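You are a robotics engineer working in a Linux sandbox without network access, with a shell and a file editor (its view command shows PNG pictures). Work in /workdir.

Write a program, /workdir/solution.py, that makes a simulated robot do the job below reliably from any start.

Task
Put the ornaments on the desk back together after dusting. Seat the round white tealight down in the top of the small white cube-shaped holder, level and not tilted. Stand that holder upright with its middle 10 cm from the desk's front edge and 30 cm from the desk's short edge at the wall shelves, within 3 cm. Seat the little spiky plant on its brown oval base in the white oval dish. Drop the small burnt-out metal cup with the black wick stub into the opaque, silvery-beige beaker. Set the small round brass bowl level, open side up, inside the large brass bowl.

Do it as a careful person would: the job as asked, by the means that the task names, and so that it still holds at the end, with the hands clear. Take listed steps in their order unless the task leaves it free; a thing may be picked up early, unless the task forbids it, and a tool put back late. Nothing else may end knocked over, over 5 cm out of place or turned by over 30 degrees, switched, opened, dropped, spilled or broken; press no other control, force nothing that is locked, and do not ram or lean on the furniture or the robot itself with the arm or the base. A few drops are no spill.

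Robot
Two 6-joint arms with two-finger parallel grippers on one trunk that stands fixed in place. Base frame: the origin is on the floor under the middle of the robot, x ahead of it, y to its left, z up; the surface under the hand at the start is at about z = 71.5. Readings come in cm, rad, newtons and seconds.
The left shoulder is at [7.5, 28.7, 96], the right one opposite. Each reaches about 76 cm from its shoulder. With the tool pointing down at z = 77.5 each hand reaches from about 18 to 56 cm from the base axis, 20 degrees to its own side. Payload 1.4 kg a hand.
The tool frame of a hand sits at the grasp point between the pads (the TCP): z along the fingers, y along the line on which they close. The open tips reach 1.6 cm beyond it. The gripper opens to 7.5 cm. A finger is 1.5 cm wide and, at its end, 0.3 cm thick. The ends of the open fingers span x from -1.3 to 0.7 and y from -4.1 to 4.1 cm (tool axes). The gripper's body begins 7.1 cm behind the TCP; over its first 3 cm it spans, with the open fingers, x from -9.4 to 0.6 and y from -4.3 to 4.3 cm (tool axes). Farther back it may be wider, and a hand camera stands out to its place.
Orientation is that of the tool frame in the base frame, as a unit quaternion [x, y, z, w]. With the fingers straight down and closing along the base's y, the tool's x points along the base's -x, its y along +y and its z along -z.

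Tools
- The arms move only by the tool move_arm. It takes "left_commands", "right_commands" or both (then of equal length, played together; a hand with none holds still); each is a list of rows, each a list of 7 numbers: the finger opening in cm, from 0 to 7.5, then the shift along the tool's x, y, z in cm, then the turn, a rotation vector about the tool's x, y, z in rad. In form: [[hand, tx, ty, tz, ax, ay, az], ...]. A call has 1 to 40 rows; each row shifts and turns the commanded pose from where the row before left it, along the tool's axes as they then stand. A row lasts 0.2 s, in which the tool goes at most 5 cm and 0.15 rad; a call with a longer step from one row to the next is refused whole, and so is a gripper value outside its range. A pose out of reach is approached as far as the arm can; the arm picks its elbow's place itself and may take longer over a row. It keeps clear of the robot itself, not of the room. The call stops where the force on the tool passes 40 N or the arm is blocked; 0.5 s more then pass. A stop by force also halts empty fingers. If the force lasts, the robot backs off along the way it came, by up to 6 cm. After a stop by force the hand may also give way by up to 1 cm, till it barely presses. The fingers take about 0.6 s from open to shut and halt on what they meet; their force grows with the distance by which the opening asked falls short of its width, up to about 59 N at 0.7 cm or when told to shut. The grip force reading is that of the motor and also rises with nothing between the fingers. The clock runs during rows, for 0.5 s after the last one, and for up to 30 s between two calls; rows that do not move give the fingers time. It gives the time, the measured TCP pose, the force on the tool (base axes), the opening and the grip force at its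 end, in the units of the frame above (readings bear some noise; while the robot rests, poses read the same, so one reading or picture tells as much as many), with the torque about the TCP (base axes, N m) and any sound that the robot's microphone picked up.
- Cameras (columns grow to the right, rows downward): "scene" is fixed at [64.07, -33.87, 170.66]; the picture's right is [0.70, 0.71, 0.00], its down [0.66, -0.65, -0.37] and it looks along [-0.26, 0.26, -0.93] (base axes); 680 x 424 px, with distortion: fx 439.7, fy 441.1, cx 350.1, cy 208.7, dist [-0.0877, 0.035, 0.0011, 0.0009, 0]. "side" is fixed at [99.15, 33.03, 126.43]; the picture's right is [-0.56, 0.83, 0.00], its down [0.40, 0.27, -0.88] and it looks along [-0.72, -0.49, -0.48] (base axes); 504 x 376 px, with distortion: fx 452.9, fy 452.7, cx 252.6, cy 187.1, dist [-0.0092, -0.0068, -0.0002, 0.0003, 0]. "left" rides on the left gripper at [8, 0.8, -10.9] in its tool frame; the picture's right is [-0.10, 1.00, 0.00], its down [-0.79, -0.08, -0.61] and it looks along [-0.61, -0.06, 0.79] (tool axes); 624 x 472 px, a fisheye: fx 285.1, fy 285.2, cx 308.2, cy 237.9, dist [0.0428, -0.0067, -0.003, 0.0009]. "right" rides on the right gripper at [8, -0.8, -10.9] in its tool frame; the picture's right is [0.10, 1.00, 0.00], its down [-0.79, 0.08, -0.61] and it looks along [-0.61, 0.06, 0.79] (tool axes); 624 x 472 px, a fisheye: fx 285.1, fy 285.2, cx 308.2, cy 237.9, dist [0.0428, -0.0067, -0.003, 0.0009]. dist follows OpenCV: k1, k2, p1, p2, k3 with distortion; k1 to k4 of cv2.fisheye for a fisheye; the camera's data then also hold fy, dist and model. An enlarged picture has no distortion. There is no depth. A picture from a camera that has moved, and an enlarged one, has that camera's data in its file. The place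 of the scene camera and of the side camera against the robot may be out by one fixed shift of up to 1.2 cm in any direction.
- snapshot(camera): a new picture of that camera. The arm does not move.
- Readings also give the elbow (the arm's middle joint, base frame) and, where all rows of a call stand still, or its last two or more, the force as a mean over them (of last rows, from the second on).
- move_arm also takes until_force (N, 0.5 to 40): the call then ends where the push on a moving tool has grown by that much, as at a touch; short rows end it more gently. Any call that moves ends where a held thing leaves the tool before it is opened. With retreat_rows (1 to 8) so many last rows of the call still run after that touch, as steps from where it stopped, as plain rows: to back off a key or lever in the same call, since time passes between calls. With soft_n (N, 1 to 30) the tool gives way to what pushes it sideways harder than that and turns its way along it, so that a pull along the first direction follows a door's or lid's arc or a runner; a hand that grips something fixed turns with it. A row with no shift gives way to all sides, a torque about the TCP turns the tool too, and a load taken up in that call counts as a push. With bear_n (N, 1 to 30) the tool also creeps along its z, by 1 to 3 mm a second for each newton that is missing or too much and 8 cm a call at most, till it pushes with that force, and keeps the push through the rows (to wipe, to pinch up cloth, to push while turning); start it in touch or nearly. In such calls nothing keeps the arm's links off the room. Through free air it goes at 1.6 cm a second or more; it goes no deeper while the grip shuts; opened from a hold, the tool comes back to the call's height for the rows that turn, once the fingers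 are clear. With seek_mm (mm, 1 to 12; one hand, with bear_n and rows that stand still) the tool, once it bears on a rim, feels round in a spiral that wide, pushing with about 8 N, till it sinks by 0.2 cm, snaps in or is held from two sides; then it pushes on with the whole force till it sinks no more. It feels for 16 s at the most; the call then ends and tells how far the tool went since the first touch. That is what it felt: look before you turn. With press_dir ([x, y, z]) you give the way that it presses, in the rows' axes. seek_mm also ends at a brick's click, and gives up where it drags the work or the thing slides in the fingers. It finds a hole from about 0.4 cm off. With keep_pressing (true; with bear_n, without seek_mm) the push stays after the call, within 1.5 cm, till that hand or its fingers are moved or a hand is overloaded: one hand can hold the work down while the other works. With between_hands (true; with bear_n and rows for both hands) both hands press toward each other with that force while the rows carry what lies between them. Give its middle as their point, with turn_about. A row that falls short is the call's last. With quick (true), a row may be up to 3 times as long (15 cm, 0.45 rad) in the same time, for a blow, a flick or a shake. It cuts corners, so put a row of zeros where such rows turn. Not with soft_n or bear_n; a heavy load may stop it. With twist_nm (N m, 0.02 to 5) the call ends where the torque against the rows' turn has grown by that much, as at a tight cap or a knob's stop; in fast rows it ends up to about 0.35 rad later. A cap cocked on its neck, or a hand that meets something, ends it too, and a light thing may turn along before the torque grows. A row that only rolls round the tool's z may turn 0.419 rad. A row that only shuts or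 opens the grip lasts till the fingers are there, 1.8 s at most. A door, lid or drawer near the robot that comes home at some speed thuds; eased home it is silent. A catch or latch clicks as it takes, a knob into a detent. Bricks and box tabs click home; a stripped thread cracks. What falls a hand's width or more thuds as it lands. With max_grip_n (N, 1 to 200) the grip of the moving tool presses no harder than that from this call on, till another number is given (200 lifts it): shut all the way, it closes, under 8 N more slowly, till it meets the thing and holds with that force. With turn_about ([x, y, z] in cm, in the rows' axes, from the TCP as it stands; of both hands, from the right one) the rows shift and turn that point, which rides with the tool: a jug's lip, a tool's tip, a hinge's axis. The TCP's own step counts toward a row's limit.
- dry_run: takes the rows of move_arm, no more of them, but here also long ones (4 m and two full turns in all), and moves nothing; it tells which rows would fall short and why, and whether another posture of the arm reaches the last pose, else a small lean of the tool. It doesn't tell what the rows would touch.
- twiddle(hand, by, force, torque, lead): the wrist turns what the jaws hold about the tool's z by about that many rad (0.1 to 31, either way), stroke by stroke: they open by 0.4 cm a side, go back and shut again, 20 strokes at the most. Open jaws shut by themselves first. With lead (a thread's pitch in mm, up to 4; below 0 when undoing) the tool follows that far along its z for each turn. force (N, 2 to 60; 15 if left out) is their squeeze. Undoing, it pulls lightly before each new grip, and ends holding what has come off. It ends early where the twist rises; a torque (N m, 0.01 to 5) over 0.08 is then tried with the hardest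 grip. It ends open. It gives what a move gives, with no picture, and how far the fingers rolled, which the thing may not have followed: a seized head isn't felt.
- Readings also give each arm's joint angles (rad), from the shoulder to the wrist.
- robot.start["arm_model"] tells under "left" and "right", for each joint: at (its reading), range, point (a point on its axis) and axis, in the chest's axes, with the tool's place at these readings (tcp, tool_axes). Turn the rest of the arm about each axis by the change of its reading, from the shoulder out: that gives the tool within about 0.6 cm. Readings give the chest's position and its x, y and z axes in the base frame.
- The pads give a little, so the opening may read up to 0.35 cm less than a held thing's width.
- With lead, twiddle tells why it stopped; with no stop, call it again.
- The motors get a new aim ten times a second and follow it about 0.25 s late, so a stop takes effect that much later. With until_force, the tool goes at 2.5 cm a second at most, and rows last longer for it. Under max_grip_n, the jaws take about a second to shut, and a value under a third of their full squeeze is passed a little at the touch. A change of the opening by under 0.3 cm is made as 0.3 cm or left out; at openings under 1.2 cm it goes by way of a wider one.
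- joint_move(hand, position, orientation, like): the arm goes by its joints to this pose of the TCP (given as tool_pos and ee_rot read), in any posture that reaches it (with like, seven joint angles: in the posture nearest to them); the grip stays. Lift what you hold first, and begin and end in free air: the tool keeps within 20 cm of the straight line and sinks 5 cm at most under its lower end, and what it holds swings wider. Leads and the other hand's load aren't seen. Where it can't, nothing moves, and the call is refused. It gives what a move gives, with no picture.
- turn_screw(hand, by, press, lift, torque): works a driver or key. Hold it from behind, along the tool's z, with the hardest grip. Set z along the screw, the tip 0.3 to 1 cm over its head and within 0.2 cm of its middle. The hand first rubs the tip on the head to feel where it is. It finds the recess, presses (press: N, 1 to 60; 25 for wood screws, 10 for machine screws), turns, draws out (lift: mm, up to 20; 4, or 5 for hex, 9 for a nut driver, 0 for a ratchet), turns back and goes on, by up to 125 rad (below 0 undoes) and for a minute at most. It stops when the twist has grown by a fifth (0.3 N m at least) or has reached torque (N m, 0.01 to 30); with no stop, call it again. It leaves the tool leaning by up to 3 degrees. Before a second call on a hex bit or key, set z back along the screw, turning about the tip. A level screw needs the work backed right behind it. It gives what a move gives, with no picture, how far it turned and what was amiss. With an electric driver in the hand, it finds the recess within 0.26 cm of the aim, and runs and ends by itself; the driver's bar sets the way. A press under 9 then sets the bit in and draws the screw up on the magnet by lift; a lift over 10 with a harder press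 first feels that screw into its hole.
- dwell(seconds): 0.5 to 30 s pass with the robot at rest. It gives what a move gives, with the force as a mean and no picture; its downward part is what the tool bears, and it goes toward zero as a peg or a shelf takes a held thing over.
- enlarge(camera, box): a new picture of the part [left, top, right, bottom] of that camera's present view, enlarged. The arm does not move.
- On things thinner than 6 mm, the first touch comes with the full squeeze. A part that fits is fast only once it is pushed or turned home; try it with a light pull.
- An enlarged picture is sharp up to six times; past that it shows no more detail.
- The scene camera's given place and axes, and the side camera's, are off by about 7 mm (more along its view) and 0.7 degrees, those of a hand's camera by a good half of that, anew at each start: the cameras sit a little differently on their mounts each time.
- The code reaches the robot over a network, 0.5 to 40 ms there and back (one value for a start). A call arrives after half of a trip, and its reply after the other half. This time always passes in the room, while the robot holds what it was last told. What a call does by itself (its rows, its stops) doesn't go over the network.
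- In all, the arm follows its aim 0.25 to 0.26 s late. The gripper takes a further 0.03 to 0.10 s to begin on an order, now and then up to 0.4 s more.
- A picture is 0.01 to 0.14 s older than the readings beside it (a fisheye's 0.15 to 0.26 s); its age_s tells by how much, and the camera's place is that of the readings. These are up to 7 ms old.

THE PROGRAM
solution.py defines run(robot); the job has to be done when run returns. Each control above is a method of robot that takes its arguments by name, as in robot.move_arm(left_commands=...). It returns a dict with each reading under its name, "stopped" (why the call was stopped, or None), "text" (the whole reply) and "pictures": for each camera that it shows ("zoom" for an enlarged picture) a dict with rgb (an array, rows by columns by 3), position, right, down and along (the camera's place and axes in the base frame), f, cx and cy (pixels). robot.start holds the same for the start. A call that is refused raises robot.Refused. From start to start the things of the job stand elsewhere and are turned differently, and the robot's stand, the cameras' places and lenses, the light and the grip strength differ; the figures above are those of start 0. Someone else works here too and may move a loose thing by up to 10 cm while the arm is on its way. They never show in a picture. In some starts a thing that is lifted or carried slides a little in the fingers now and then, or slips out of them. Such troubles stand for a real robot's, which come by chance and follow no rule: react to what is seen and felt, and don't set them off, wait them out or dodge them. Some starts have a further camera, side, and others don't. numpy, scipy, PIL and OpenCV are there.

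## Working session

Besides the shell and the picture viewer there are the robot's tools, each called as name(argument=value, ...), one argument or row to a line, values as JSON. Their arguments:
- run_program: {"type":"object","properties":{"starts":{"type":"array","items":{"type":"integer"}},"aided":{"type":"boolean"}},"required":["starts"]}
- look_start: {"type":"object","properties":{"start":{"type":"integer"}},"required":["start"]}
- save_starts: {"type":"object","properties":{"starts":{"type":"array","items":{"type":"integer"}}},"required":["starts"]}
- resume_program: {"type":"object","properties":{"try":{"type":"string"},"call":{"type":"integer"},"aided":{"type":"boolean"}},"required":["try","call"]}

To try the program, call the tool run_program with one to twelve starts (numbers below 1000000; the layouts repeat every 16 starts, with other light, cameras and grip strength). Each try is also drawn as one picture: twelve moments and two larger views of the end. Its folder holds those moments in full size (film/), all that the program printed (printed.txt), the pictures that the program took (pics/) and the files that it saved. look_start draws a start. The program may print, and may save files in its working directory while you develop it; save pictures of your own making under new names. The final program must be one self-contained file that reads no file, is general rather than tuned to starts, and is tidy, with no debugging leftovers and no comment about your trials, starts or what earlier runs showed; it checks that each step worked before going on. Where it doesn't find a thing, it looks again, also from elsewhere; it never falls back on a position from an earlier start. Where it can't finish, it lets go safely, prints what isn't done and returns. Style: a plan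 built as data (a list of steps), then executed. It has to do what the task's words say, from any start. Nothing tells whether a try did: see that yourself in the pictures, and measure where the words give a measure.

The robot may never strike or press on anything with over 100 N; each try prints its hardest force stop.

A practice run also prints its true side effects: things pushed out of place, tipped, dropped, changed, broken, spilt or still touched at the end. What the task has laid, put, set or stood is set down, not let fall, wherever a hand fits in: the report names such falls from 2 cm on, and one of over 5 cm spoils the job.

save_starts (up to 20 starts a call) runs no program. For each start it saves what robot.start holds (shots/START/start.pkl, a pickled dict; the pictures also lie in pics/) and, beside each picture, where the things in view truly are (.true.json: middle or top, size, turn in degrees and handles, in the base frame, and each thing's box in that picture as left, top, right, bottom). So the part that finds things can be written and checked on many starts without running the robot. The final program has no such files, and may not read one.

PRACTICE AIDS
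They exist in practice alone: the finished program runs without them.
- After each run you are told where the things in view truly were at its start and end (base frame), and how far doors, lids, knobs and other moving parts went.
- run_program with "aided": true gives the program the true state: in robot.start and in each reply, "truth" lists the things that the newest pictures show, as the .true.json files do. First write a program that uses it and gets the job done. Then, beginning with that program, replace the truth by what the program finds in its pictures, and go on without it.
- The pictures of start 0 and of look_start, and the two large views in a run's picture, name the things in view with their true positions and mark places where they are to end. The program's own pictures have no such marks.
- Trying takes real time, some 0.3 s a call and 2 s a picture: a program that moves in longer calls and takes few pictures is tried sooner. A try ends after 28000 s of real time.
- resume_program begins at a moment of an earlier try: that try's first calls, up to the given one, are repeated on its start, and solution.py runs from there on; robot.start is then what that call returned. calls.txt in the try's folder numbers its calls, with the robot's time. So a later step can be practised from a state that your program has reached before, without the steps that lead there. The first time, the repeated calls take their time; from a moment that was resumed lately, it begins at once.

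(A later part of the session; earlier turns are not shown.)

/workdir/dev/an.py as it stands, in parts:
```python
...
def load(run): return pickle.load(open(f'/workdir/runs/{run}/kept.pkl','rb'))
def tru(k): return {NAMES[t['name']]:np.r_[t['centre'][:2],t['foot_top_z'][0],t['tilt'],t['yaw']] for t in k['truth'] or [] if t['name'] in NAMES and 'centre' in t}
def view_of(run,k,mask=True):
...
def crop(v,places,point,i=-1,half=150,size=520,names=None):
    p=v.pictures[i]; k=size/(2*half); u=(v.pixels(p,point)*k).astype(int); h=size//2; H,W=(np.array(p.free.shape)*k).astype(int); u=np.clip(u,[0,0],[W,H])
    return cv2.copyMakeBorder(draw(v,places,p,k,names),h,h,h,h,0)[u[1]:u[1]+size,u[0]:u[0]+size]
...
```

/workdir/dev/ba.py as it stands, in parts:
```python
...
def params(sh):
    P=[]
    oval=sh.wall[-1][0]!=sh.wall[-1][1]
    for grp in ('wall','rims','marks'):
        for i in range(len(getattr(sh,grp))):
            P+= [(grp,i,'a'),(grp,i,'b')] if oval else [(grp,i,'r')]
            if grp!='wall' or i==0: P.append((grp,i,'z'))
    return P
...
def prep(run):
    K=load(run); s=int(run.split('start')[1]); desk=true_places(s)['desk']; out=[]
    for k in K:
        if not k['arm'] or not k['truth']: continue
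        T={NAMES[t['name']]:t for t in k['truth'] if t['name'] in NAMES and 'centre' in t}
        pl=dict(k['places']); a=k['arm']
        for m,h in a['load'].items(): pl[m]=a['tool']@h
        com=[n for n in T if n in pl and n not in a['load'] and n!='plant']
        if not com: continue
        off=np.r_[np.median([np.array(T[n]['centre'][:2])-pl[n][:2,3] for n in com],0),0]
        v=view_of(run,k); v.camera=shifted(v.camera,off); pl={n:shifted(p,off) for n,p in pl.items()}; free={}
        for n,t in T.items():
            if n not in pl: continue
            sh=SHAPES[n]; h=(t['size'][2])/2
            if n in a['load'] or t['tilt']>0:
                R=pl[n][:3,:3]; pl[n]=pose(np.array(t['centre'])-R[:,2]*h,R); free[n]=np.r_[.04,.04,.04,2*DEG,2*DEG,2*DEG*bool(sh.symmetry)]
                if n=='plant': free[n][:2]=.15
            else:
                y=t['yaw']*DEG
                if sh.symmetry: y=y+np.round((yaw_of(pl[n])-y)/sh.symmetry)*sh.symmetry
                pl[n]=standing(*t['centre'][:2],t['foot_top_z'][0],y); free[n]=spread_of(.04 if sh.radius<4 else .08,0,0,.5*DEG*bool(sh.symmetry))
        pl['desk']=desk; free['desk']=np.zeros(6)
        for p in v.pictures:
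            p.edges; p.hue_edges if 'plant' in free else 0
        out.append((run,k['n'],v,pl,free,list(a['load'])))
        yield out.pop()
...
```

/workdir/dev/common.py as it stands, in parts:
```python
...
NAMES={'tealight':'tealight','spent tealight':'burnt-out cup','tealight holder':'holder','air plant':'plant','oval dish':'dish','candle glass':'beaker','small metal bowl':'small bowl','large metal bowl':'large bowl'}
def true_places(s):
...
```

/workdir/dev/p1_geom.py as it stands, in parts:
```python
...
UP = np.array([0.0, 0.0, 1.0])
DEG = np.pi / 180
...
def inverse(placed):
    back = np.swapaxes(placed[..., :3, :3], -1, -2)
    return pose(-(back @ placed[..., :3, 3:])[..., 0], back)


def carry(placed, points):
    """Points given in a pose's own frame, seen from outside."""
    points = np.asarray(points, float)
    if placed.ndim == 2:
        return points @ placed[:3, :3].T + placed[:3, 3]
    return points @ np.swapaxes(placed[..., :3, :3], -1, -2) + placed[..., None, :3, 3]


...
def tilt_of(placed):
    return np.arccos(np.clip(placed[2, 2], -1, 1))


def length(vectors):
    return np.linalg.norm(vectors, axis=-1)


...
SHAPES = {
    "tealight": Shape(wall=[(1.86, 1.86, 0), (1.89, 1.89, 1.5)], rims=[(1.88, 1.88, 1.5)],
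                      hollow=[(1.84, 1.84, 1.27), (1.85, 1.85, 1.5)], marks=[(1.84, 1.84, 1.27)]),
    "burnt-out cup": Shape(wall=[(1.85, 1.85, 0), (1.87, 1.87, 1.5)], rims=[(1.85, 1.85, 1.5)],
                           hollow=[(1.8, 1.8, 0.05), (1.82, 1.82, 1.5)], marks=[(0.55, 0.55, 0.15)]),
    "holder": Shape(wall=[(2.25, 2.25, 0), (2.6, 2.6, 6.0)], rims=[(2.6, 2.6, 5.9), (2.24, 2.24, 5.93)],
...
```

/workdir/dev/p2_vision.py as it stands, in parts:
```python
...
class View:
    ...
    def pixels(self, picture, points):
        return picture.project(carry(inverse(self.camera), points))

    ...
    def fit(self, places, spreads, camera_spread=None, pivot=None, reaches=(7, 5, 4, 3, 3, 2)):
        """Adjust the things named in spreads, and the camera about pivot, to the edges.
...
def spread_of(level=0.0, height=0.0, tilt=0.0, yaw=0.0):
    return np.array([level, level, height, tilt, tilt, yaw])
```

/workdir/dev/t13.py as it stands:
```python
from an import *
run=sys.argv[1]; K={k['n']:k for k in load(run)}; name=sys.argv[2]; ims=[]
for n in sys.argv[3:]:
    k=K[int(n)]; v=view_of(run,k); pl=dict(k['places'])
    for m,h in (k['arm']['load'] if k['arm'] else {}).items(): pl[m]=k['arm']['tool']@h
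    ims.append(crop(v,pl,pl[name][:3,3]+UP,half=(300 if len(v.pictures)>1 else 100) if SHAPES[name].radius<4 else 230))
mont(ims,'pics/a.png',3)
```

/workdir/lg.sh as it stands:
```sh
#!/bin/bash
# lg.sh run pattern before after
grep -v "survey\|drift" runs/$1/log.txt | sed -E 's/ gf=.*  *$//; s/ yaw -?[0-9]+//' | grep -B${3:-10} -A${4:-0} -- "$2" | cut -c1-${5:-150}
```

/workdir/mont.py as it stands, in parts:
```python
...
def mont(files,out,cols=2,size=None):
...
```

View /workdir/pics/a.png

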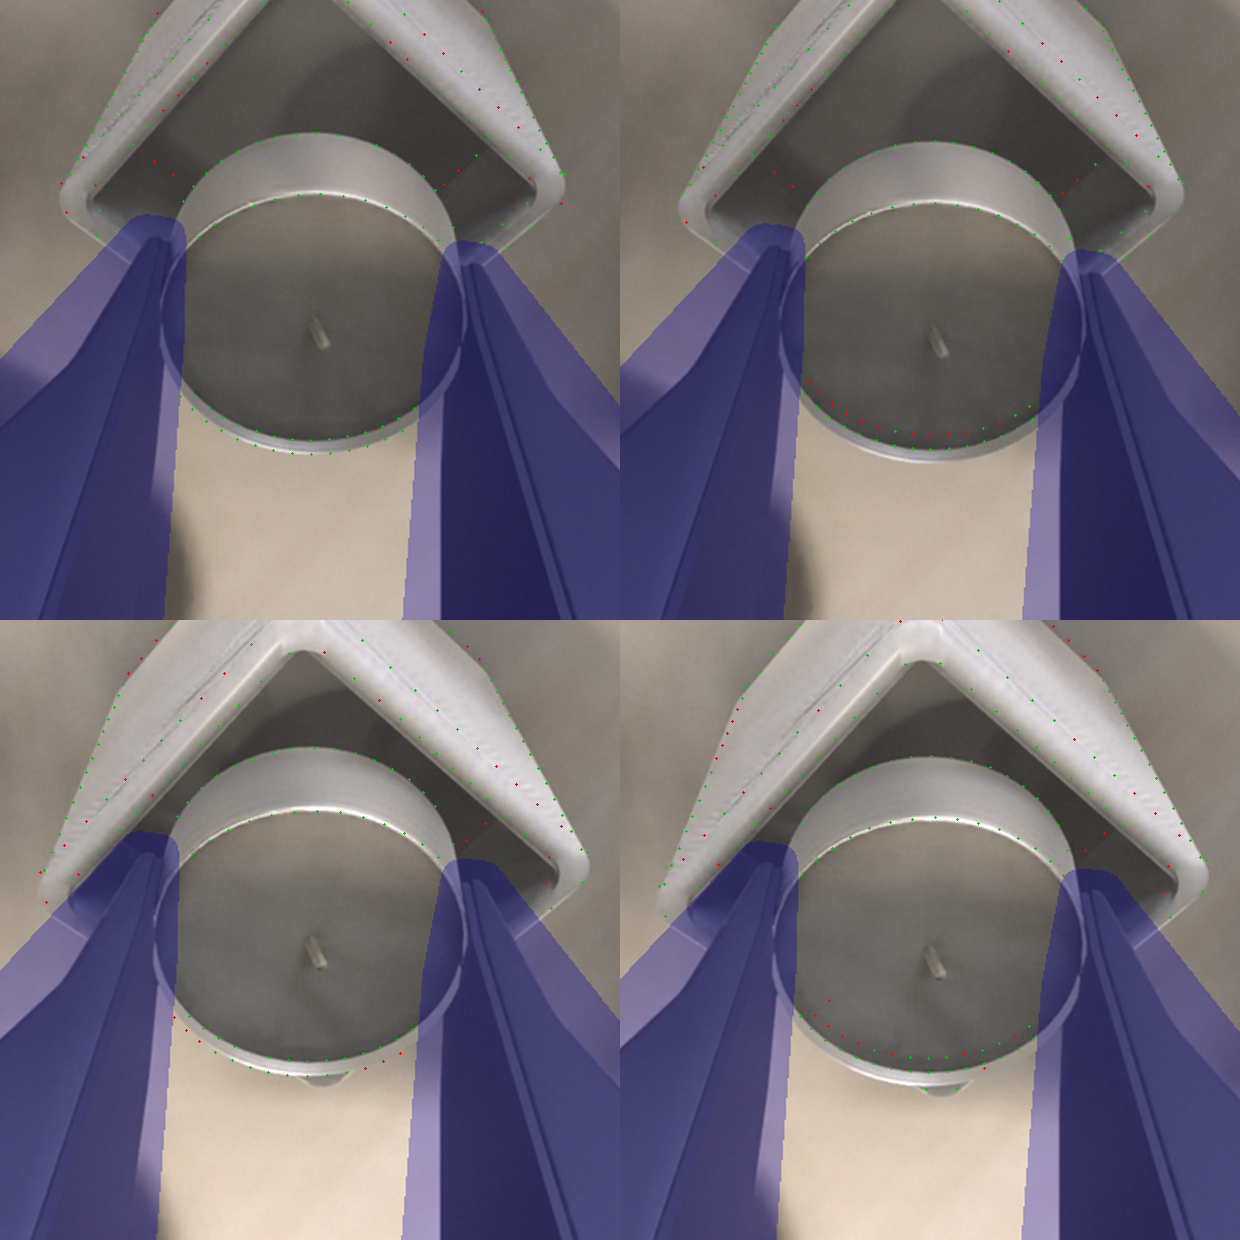

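```bash
cd /workdir && cat > dev/t15.py <<'E'
from ba import *
name='tealight'; ims=[]
for run,want in (('007_start3',(19,34)),('008_start12',(26,38)),('008_start8',None)):
  c=0
  for r,n,v,pl,free,ld in prep(run):
    if len(v.pictures)<2 or name not in free: continue
    if want and n not in want and not (run=='008_start12' and c==0): continue
    c+=1
    fr={m:f for m,f in free.items() if m!=name}
    v.fit(pl,fr,spread_of(.5,.5,1*DEG,1*DEG),v.camera[:3,3]+10*v.camera[:3,2],reaches=(6,4,3,3))
    p=v.pictures[-1]; k=1.8; im=cv2.resize(p.rgb[...,::-1],None,fx=k,fy=k,interpolation=cv2.INTER_CUBIC)
    for ring,col in (((1.9,1.9,0),(255,0,0)),((1.9,1.9,1.5),(0,0,255)),((.01,.01,1.3),(0,255,0))):
        for u in v.pixels(p,carry(pl[name],SHAPES[name].ring(*ring))): cv2.circle(im,tuple(int(t) for t in ((u+.5)*k-.5).round()),1,col,-1)
    u=(v.pixels(p,pl[name][:3,3]+UP)*k).astype(int); ims.append(cv2.copyMakeBorder(im,250,250,250,250,0)[u[1]:u[1]+500,u[0]:u[0]+500]); print(run,n,ld,tilt_of(pl[name])/DEG)
    if c==2: break
mont(ims,'pics/a.png',3)
E
python dev/t15.py
```

```text
007_start3 19 [] 0.0
007_start3 34 ['tealight'] 2.440939293237649
008_start12 23 [] 0.0
008_start12 26 [] 0.0
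008_start8 22 [] 0.0
008_start8 25 [] 0.0
```

View /workdir/pics/a.png

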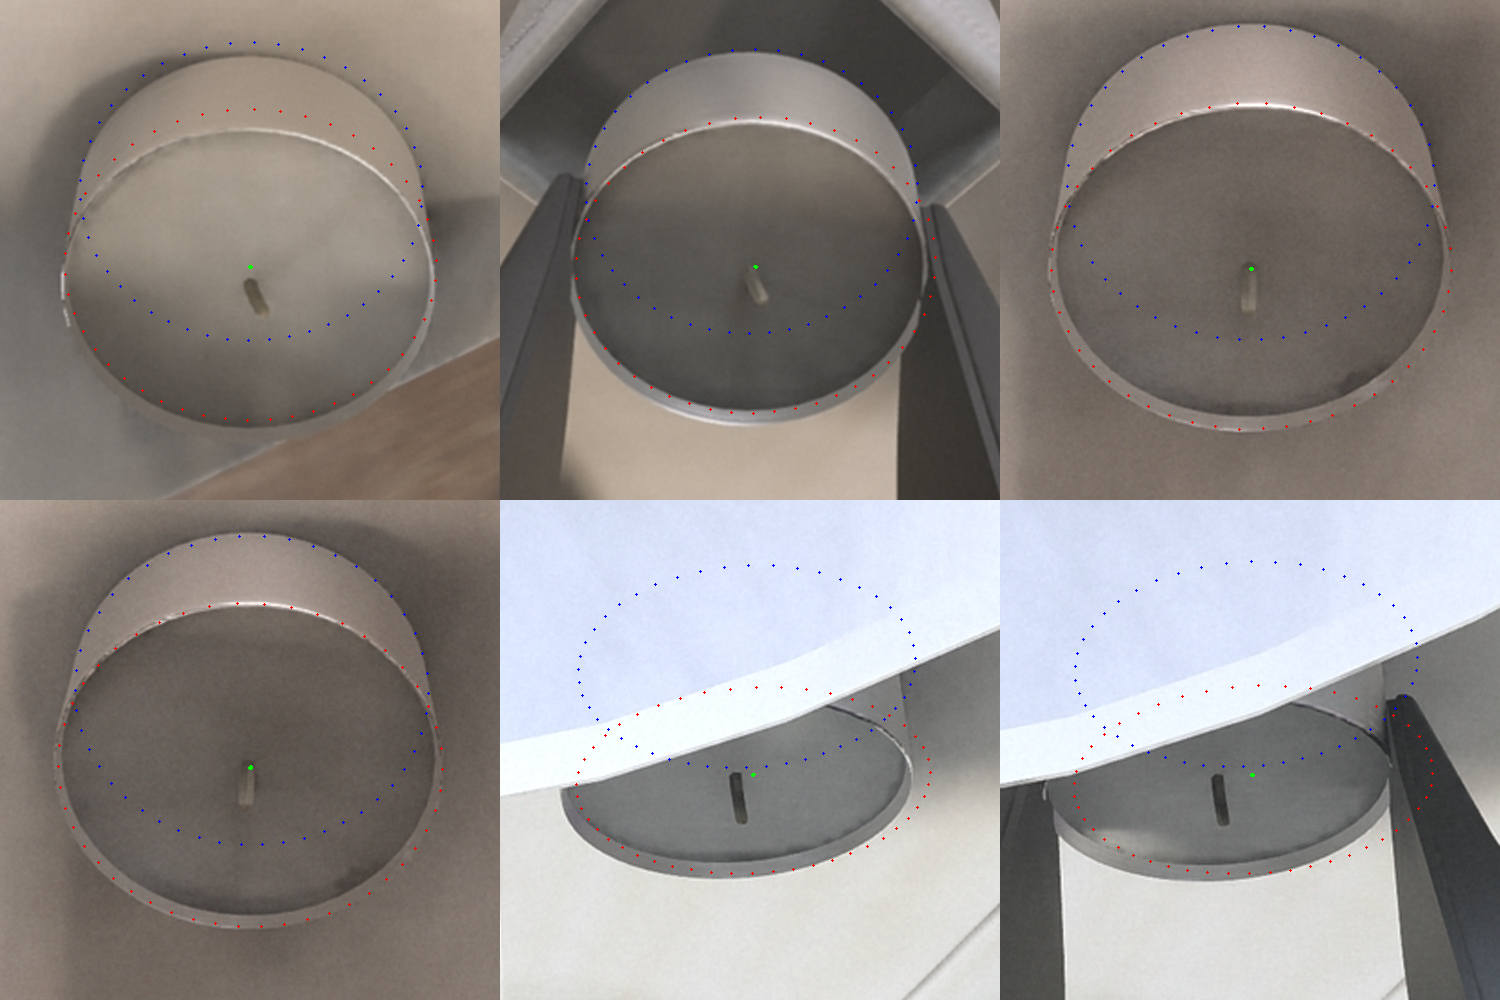

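```bash
cd /workdir && cat > dev/an2.py <<'E'
from an import *
# true centre of the held thing in the frame of the reading
for run in sys.argv[1:]:
  print(run)
  for k in load(run):
    a=k['arm']
    if a and a['load']:
        n=list(a['load'])[0]; T={NAMES[t['name']]:t for t in k['truth'] or [] if t['name'] in NAMES and 'centre' in t}
        if n not in T: continue
        com=[m for m in T if m in k['places'] and m not in a['load'] and m!='plant']
        off=np.r_[np.median([np.array(T[m]['centre'][:2])-k['places'][m][:2,3] for m in com],0),0] if com else 0
        c=carry(inverse(a['tool']),np.array(T[n]['centre'])-off); e=carry(a['load'][n],UP*T[n]['size'][2]/2)
        print(k['n'],n[:6],'true',c,'est',e,'tilt true',T[n]['tilt'],'est',round(tilt_of(a['tool']@a['load'][n])/DEG,1),'gap',a['gap'])
E
python dev/an2.py 008_start5 008_start8; ./lg.sh 008_start5 "left the tool" 8 3
```

```text
008_start5
32 tealig true [ 0.16 -0.18  2.04] est [ 0.33 -0.02  1.79] tilt true 1 est 2.5 gap 3.67
59 holder true [ 0.1  -0.22  2.05] est [ 0.08 -0.01  1.83] tilt true 2 est 2.4 gap 5.08
61 holder true [ 0.04 -0.17  2.13] est [-0.    0.03  1.8 ] tilt true 0 est 2.5 gap 5.08
64 holder true [ 0.04 -0.12  2.05] est [0.04 0.   1.74] tilt true 3 est 0.8 gap 5.08
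66 holder true [ 0.06 -0.06  1.93] est [0.16 0.   1.72] tilt true 1 est 0.7 gap 5.08
93 plant true [ 0.21 -0.29 -1.  ] est [ 0.25  0.01 -1.07] tilt true 1 est 1.6 gap 5.54
95 plant true [ 0.43 -0.12 -1.1 ] est [ 0.26  0.01 -1.13] tilt true 2 est 2.2 gap 5.54
97 plant true [ 0.27 -0.12 -1.24] est [ 0.29  0.01 -1.19] tilt true 3 est 0.6 gap 5.54
99 plant true [-0.02 -0.08 -1.41] est [ 0.29  0.01 -1.19] tilt true 3 est 0.4 gap 5.54
128 burnt- true [-0.12  0.03  1.28] est [-0.04  0.02  1.31] tilt true 1 est 1.6 gap 3.72
130 burnt- true [-0.04  0.04  1.25] est [-0.02  0.03  1.31] tilt true 2 est 2.1 gap 3.69
132 burnt- true [-0.08  0.12  1.2 ] est [-0.01  0.02  1.29] tilt true 1 est 0.5 gap 3.69
137 burnt- true [-0.07  0.04  1.3 ] est [0.01 0.01 1.25] tilt true 1 est 0.9 gap 3.69
165 small  true [-0.22 -6.22  5.7 ] est [ 0.09 -5.57  5.41] tilt true 4 est 3.2 gap 0.27
167 small  true [-0.11 -5.77  5.44] est [ 0.12 -5.56  5.42] tilt true 2 est 2.0 gap 0.27
172 small  true [ 0.   -5.69  6.19] est [-0.11 -5.88  5.26] tilt true 2 est 9.3 gap 0.26
176 small  true [-0.18 -5.67  6.12] est [-0.14 -5.83  5.08] tilt true 8 est 2.1 gap 0.26
178 small  true [-0.08 -5.66  5.86] est [-0.19 -5.82  4.92] tilt true 10 est 3.8 gap 0.26
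180 small  true [-0.12 -5.66  5.84] est [-0.17 -5.72  4.79] tilt true 10 est 3.3 gap 0.26
182 small  true [-0.06 -5.67  5.82] est [-0.16 -5.73  4.7 ] tilt true 11 est 3.3 gap 0.26
008_start8
27 tealig true [0.29 0.35 1.8 ] est [0.24 0.01 1.63] tilt true 2 est 2.7 gap 3.7
29 tealig true [ 0.13 -0.05  2.01] est [0.36 0.03 1.44] tilt true 2 est 0.8 gap 3.7
34 tealig true [0.05 0.1  2.03] est [0.41 0.06 1.3 ] tilt true 3 est 2.8 gap 3.7
45 tealig true [-0.15  0.25  1.81] est [0.21 0.04 1.36] tilt true 12 est 12.5 gap 3.72
49 tealig true [-0.09  0.1   1.85] est [0.31 0.04 1.24] tilt true 2 est 3.2 gap 3.72
56 tealig true [-0.09  0.1   1.86] est [0.32 0.04 1.22] tilt true 1 est 1.3 gap 3.72
81 holder true [ 0.12 -0.13  1.82] est [0.01 0.11 1.9 ] tilt true 3 est 2.4 gap 5.07
83 holder true [-0.13  0.11  2.23] est [-0.02  0.13  1.92] tilt true 1 est 0.8 gap 5.07
86 holder true [-0.28  0.07  1.96] est [0.03 0.09 1.85] tilt true 2 est 1.5 gap 5.07
88 holder true [-0.36  0.1   1.96] est [-0.02  0.12  1.9 ] tilt true 0 est 0.5 gap 5.07
133 burnt- true [ 0.3  -0.18  1.18] est [0.09 0.04 1.29] tilt true 1 est 0.9 gap 3.7
135 burnt- true [ 0.08 -0.02  1.25] est [0.01 0.04 1.32] tilt true 1 est 1.7 gap 3.69
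140 burnt- true [0.04 0.02 1.27] est [0.01 0.03 1.31] tilt true 0 est 0.8 gap 3.69
149 burnt- true [ 0.02 -0.03  1.26] est [0.01 0.02 1.31] tilt true 0 est 1.0 gap 3.69
175 small  true [ 0.9  -5.71  5.17] est [ 0.77 -5.59  5.14] tilt true 3 est 3.9 gap 0.42
#27 32s close_in None [0.16 0.03 0.01] 1.63
   m28 l n=1 g=0.0 d=[0. 0. 0.] pos=[46.37, 10.87, 74.38] F=[1.0, -1.1, 0.8] gap=3.67
#28 35s closed 3.67
#29 35s locate [0.65 0.65] {dish:0.46 teali:0.66}
   m31 l n=7 g=0.0 d=[-0.77  0.02 -2.9 ] pos=[45.8, 11.2, 76.23] F=[4.2, -2.7, -5.2] gap=3.67
#32 37s locate [0.68 0.68] {dish:0.57}
#32 37s load tealight 0.67 0.73 [ 0.57 -0.04  2.61] tilt 163.8
   m33 l n=18 g=0.0 d=[-11.19 -14.44  -4.53] pos=[39.64, 4.64, 83.37] F=[-1.1, 0.8, 0.0] gap=1.99
#33 40s TROUBLE the left arm stopped on its way (stopped in row 11 (left hand): the held thing left the tool; the commanded pose is now the measured o
   m34 l n=1 g=5.0 d=[0. 0. 0.] pos=[39.58, 4.57, 83.38] F=[0.2, 0.4, 0.5] gap=5.0
   m35 l n=9 g=5.0 d=[-1.48 -0.   -5.3 ] pos=[39.36, 4.82, 88.06] F=[-0.1, 0.6, -2.2] gap=5.0
   m36 l n=28 g=5.0 d=[ 20.5   33.23 -19.38] pos=[17.94, 51.73, 101.92] F=[-1.3, -3.6, -2.8] gap=5.0
```

```bash
cd /workdir && sed -i "s/if grp!='wall' or i==0: P.append((grp,i,'z'))/if grp=='marks' or (grp=='rims' and sh.power>2): P.append((grp,i,'z'))/; s/free\['desk'\]=np.zeros(6)/free['desk']=spread_of(.3)/" dev/ba.py && (OMP_NUM_THREADS=1 timeout 900 python dev/ba.py 10 007_start3 008_start12 008_start5 008_start8 > /tmp/ba.txt 2>&1 &) ; ./lg.sh 008_start8 "TROUBLE" 14 0; cat runs/008_start5/printed.txt
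```

```text
#92 108s locate [0.69 0.69] {large:0.85 dish:0.74 beake:0.82 holde:0.69 plant:0.45}
#92 108s inspect 0.70 0.89 [0.40 0.01 0.01]
   m93 l n=19 g=7.5 d=[-11.54  43.72 -17.47] pos=[17.76, 51.78, 101.67] F=[-2.0, -3.5, -2.1] gap=7.49
#100 113s grip left 3 7.83
   m101 l n=1 g=7.5 d=[0. 0. 0.] pos=[17.77, 51.8, 101.69] F=[-2.1, -3.3, -2.0] gap=7.49
   m102 l n=20 g=7.5 d=[ -0.01 -28.63  14.92] pos=[38.36, 29.38, 89.28] F=[-0.2, -0.4, 1.7] gap=7.49
#103 123s locate [0.73 0.73] {desk:0.94 large:0.78 dish:0.74 beake:0.74 holde:0.57 plant:0.72 burnt:0.75}
   m104 l n=11 g=7.5 d=[ 4.64 -0.1   7.71] pos=[38.05, 29.17, 80.43] F=[-0.8, -0.9, 2.1] gap=7.49
#105 128s locate [0.67 0.67] {desk:0.95 large:0.82 dish:0.62 beake:0.83 holde:0.49 plant:0.50}
#105 128s close_in None [ 0.25  0.04 -0.48] 0.32
   m106 l n=5 g=7.5 d=[1.35 0.03 2.69] pos=[38.2, 29.08, 77.3] F=[0.1, -0.2, 2.9] gap=7.49
   m107 l n=3 g=7.5 d=[0.59 0.13 1.21] pos=[38.21, 29.15, 75.91] F=[1.5, -0.7, 2.4] gap=7.49
#108 132s locate [0.65 0.65] {desk:0.94 large:0.73 beake:0.83 holde:0.64 plant:0.29}
#108 132s find_near plant 0.32 [38.64 27.82 71.5 ] tilt 0.0
#108 132s TROUBLE the plant is not where it was
--
   m167 r n=2 g=3.0 d=[-0.42  0.14 -0.07] pos=[35.41, -17.55, 80.71] F=[-3.3, -1.9, -0.2] gap=2.98
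#168 207s locate [0.69 0.69] {desk:0.82 large:0.80 small:0.89 dish:0.61 plant:0.37}
#168 207s close_in None [0.11 0.38 0.21] 0.77
   m169 r n=5 g=3.0 d=[0.17 0.19 3.14] pos=[36.31, -17.74, 77.98] F=[-0.2, 0.5, 1.7] gap=2.98
   m170 r n=3 g=3.0 d=[ 0.53 -0.16  0.87] pos=[36.16, -18.5, 77.13] F=[0.0, 1.5, 2.2] gap=2.98
#171 210s locate [0.65 0.68] {desk:0.84 large:0.78 small:0.91 dish:0.54 holde:0.67 plant:0.31}
#171 210s close_in None [-0.15  0.08 -0.12] 0.85
   m172 r n=1 g=0.0 d=[0. 0. 0.] pos=[36.22, -18.78, 77.14] F=[-0.1, 1.0, 1.9] gap=0.42
#172 212s closed 0.42
#173 212s locate [0.66 0.66] {desk:0.86 large:0.76 small:0.81 holde:0.70 plant:0.33}
   m174 r n=7 g=0.0 d=[-0.37 -1.09 -2.77] pos=[35.61, -18.78, 78.82] F=[0.1, 0.3, -3.6] gap=0.42
#175 214s locate [0.59 0.60] {desk:0.82 large:0.80 dish:0.58 plant:0.30}
#175 214s find_near plant 0.47 [37.74 29.13 71.5 ] tilt 0.0
#175 214s load small bowl 0.85 0.77 [ 1.07 -4.53  7.55] tilt 155.4
#175 214s TROUBLE there is no room or reach to place the small bowl
tealight the left arm stopped on its way (stopped in row 11 (left hand): the held thing left the tool; the commanded pose is now the measured one)
small bowl the small bowl does not come down
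[False, True, True, True, False]
```

```bash
cd /workdir && python - <<'E'
import sys; sys.path.insert(0,'dev')
from an import *
K=load('008_start8'); print([ (k['n'],k['tag'][0],list(k['arm']['load'])[:1] if k['arm'] else '') for k in K if k['n']>95])
E
python dev/t13.py 008_start8 plant 103 106 108 2>&1 | tail -1
```

```text
[(100, 's', ''), (103, 'l', []), (105, 'l', []), (118, 's', ''), (121, 'l', []), (124, 'l', []), (128, 'l', []), (131, 'l', []), (133, 'l', ['burnt-out cup']), (135, 'l', ['burnt-out cup']), (140, 'l', ['burnt-out cup']), (149, 'l', ['burnt-out cup']), (154, 'l', []), (162, 's', ''), (165, 'l', []), (168, 'l', []), (171, 'l', []), (173, 'l', []), (175, 'l', ['small bowl']), (185, 's', '')]
KeyError: 106
```

```bash
cd /workdir && python - <<'E'
import sys; sys.path.insert(0,'dev')
from an import *
ims=[]
for run,ns in (('008_start8',(105,)),('007_start3',(120,122,133)),('008_start12',(98,108))):
    K={k['n']:k for k in load(run)}
    for n in ns:
        n=min(K,key=lambda m:abs(m-n)); k=K[n]; v=view_of(run,k); pl=dict(k['places'])
        for m,h in k['arm']['load'].items(): pl[m]=k['arm']['tool']@h
        ims.append(crop(v,pl,pl['plant'][:3,3]+3*UP,half=190,size=500))
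mont(ims,'pics/a.png',3)
E
```

```text
(no output)
```

View /workdir/pics/a.png

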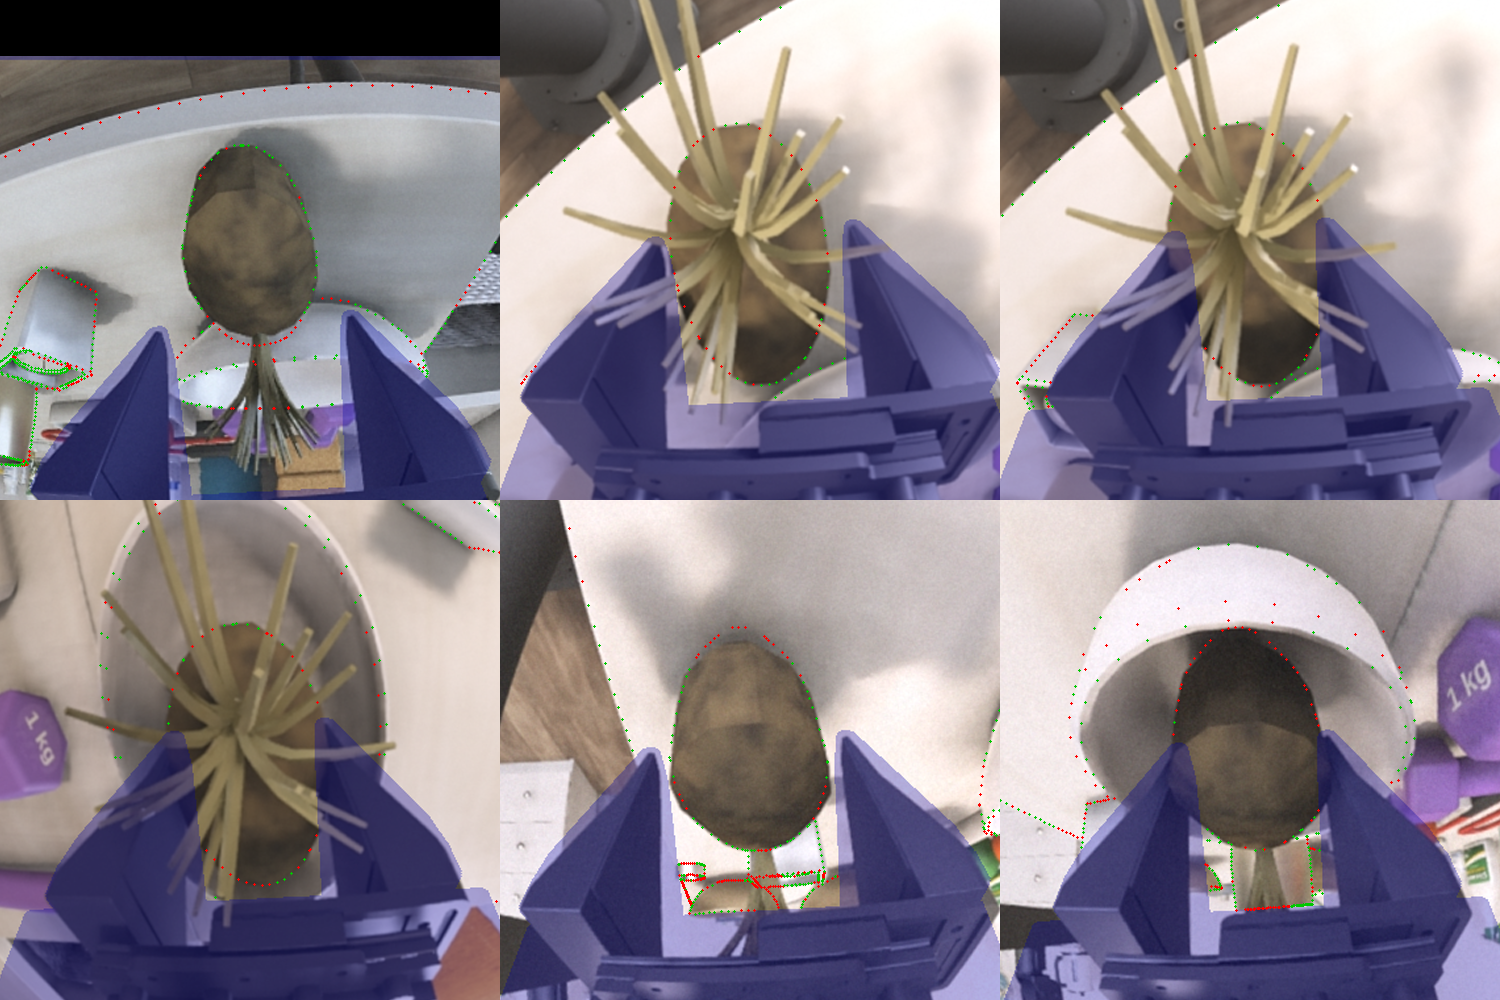

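```bash
cd /workdir && python - <<'E'
import sys; sys.path.insert(0,'dev')
from an import *
ims=[]
for run in ('008_start8','007_start3','008_start12','008_start5'):
    K=load(run); i=max(j for j,k in enumerate(K) if k['arm'] and 'burnt-out cup' in k['arm']['load']); k=K[i+1]
    v=view_of(run,k); ims.append(cv2.resize(v.pictures[-1].rgb[...,::-1],(450,450))); print(run,k['n'],v.camera[:3,3]-k['places']['beaker'][:3,3],tru(k).get('burnt-out cup'))
mont(ims,'pics/a.png',4)
E
cat /tmp/ba.txt | cut -c1-250 | tail -9
```

```text
008_start8 154 [-11.    -6.97  20.83] [55.3 -0.4 72.3  0.  29. ]
007_start3 184 [-10.71  -6.86  22.19] [ 49.7  -3.1  72.3   0.  125. ]
008_start12 148 [-10.6   -6.91  19.44] [  52.4   -2.9   72.3    0.  -123. ]
008_start5 142 [-9.15 -7.5  21.75] [ 44.6  -2.2  72.3   0.  -70. ]
0 {'tealig': np.float64(0.658), 'holder': np.float64(0.693), 'plant': np.float64(0.395), 'burnt-': np.float64(0.826), 'dish': np.float64(0.635), 'desk': np.float64(0.85), 'beaker': np.float64(0.735), 'small ': np.float64(0.804), 'large ': np.float64(
1 {'tealig': np.float64(0.689), 'holder': np.float64(0.705), 'plant': np.float64(0.468), 'burnt-': np.float64(0.779), 'dish': np.float64(0.684), 'desk': np.float64(0.832), 'beaker': np.float64(0.737), 'small ': np.float64(0.804), 'large ': np.float64
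2 {'tealig': np.float64(0.723), 'holder': np.float64(0.716), 'plant': np.float64(0.449), 'burnt-': np.float64(0.828), 'dish': np.float64(0.703), 'desk': np.float64(0.849), 'beaker': np.float64(0.726), 'small ': np.float64(0.819), 'large ': np.float64
```

View /workdir/pics/a.png

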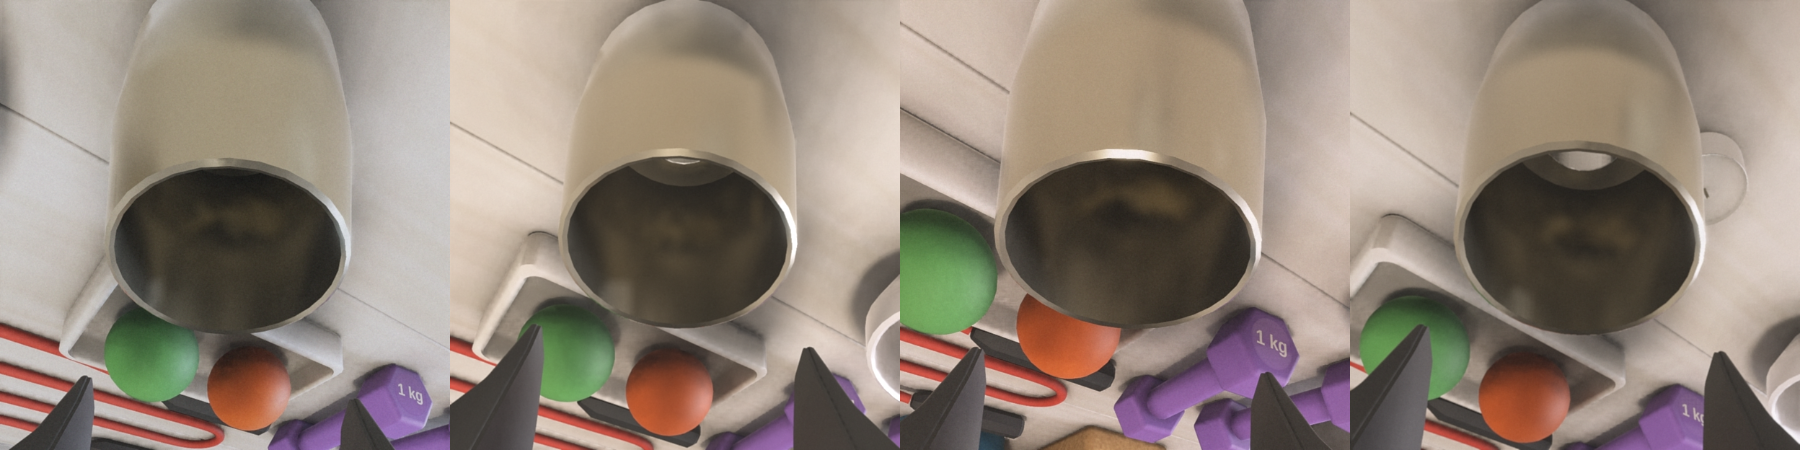

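```bash
cd /workdir && cat > dev/an3.py <<'E'
from an import *
# when did things that were not in the hand change place (truth)?
for run in sys.argv[1:]:
    last={}; held=set()
    for k in load(run):
        T=tru(k); a=k['arm']
        if a and a['load']: held|=set(a['load'])
        for n,t in T.items():
            if n in last and n not in (a['load'] if a else ()) and (length(t[:3]-last[n][1][:3])>.35 or abs(t[3]-last[n][1][3])>5) and not last[n][2]:
                print(run,n,'calls',last[n][0],'->',k['n'],last[n][1],'->',t)
            last[n]=(k['n'],t,bool(a and n in a['load']))
E
python dev/an3.py 007_start3 008_start5 008_start8 008_start12; sleep 100; cat /tmp/ba.txt | cut -c1-250 | tail -9
```

```text
007_start3 holder calls 62 -> 67 [ 37.1  -4.9  71.5   0.  -96. ] -> [ 36.7  -5.2  71.5   0.  -98. ]
007_start3 small bowl calls 201 -> 203 [ 35.2 -23.5  71.5   0.  -84. ] -> [ 35.  -23.9  71.2   2.  -87. ]
008_start5 large bowl calls 176 -> 178 [ 53.  -24.   71.5   0.  -90. ] -> [ 52.9 -23.9  71.1   2.  -91. ]
008_start8 holder calls 34 -> 45 [ 43.9   3.5  71.5   0.  -22. ] -> [ 44.4   3.3  71.5   0.  -18. ]
008_start8 holder calls 45 -> 49 [ 44.4   3.3  71.5   0.  -18. ] -> [ 44.3   3.7  71.5   0.  -18. ]
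008_start8 small bowl calls 171 -> 173 [ 40.1 -24.3  71.5   0.  -87. ] -> [ 39.9 -24.7  71.3   2.  -91. ]
9 {'tealig': np.float64(0.72), 'holder': np.float64(0.706), 'plant': np.float64(0.474), 'burnt-': np.float64(0.779), 'dish': np.float64(0.737), 'desk': np.float64(0.836), 'beaker': np.float64(0.768), 'small ': np.float64(0.808), 'large ': np.float64(
tealight wall=[(1.88, 1.88, 0.0), (1.9, 1.9, 1.5)] rims=[(1.88, 1.88, 1.5)] marks=[(1.8, 1.8, 1.5)]
burnt-out cup wall=[(1.84, 1.84, 0.0), (1.86, 1.86, 1.5)] rims=[(1.85, 1.85, 1.5)] marks=[(0.58, 0.58, 0.15)]
holder wall=[(2.3, 2.3, 0.0), (2.66, 2.66, 6.0)] rims=[(2.58, 2.58, 5.82), (2.26, 2.26, 5.89)] marks=[(2.1, 2.1, 3.96)]
plant wall=[(3.17, 1.64, 0.0), (4.81, 2.61, 1.5), (5.12, 2.69, 3.0), (5.32, 2.9, 4.5), (4.51, 2.34, 5.6), (1.85, 0.64, 6.5), (0.13, -0.0, 7.0)] rims=[] marks=[]
dish wall=[(6.2, 3.24, 0.0), (8.44, 4.9, 2.0), (9.76, 5.38, 4.0), (9.75, 5.29, 5.45)] rims=[(9.68, 5.31, 5.45), (9.66, 5.29, 5.5)] marks=[]
beaker wall=[(3.22, 3.22, 0.0), (4.07, 4.07, 1.5), (4.16, 4.16, 4.0), (4.13, 4.13, 7.0), (3.94, 3.94, 9.5)] rims=[(3.71, 3.71, 9.5), (3.71, 3.71, 9.5)] marks=[]
small bowl wall=[(2.95, 2.95, 0.0), (5.3, 5.3, 1.3), (6.47, 6.47, 2.7), (7.19, 7.19, 4.0), (7.62, 7.62, 5.35)] rims=[(7.61, 7.61, 5.35)] marks=[]
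large bowl wall=[(4.31, 4.31, 0.0), (7.43, 7.43, 1.8), (9.21, 9.21, 3.8), (10.13, 10.13, 5.7), (10.68, 10.68, 7.5)] rims=[(10.66, 10.66, 7.5)] marks=[]
```

```bash
cd /workdir && python - <<'E'
import sys; sys.path.insert(0,'dev')
from an import *
for run,s in (('008_start5',5),('008_start8',8),('008_start12',12),('007_start3',3)):
    T=tru(load(run)[0]); P=true_places(s)
    print(run,{n:(T[n][:2]-P[n][:2,3]).round(1).tolist() for n in T if length(T[n][:2]-P[n][:2,3])>.3})
E
ls runs/005_start5 | head; grep -i "beaker\|glass\|someone" runs/005_start5/printed.txt runs/005_start5/calls.txt | head -5; head -c 600 runs/008_start5/calls.txt
```

```text
008_start5 {}
008_start8 {}
008_start12 {}
007_start3 {}
calls.txt
film
film.png
log.pkl
pics
printed.txt
solution.py
1 4.0 s move_arm
2 7.9 s move_arm
3 7.9 s snapshot
4 8.5 s enlarge
5 8.6 s enlarge
6 8.6 s enlarge
7 8.6 s enlarge
8 8.6 s enlarge
9 8.7 s enlarge
10 8.7 s enlarge
11 8.8 s enlarge
12 8.8 s enlarge
13 14.7 s move_arm
14 21.5 s move_arm
15 21.5 s snapshot
16 24.7 s move_arm
17 24.7 s snapshot
18 26.9 s move_arm
19 28.2 s move_arm
20 28.2 s snapshot
21 28.4 s enlarge
22 29.4 s move_arm
23 30.4 s move_arm
24 31.3 s move_arm
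25 32.2 s move_arm
26 32.2 s snapshot
27 32.5 s enlarge
28 34.7 s move_arm
29 34.7 s snapshot
30 34.9 s enlarge
31 36.9 s move_arm
32 36.9 s snapshot
33 40.2 s move_arm
34 41.
```

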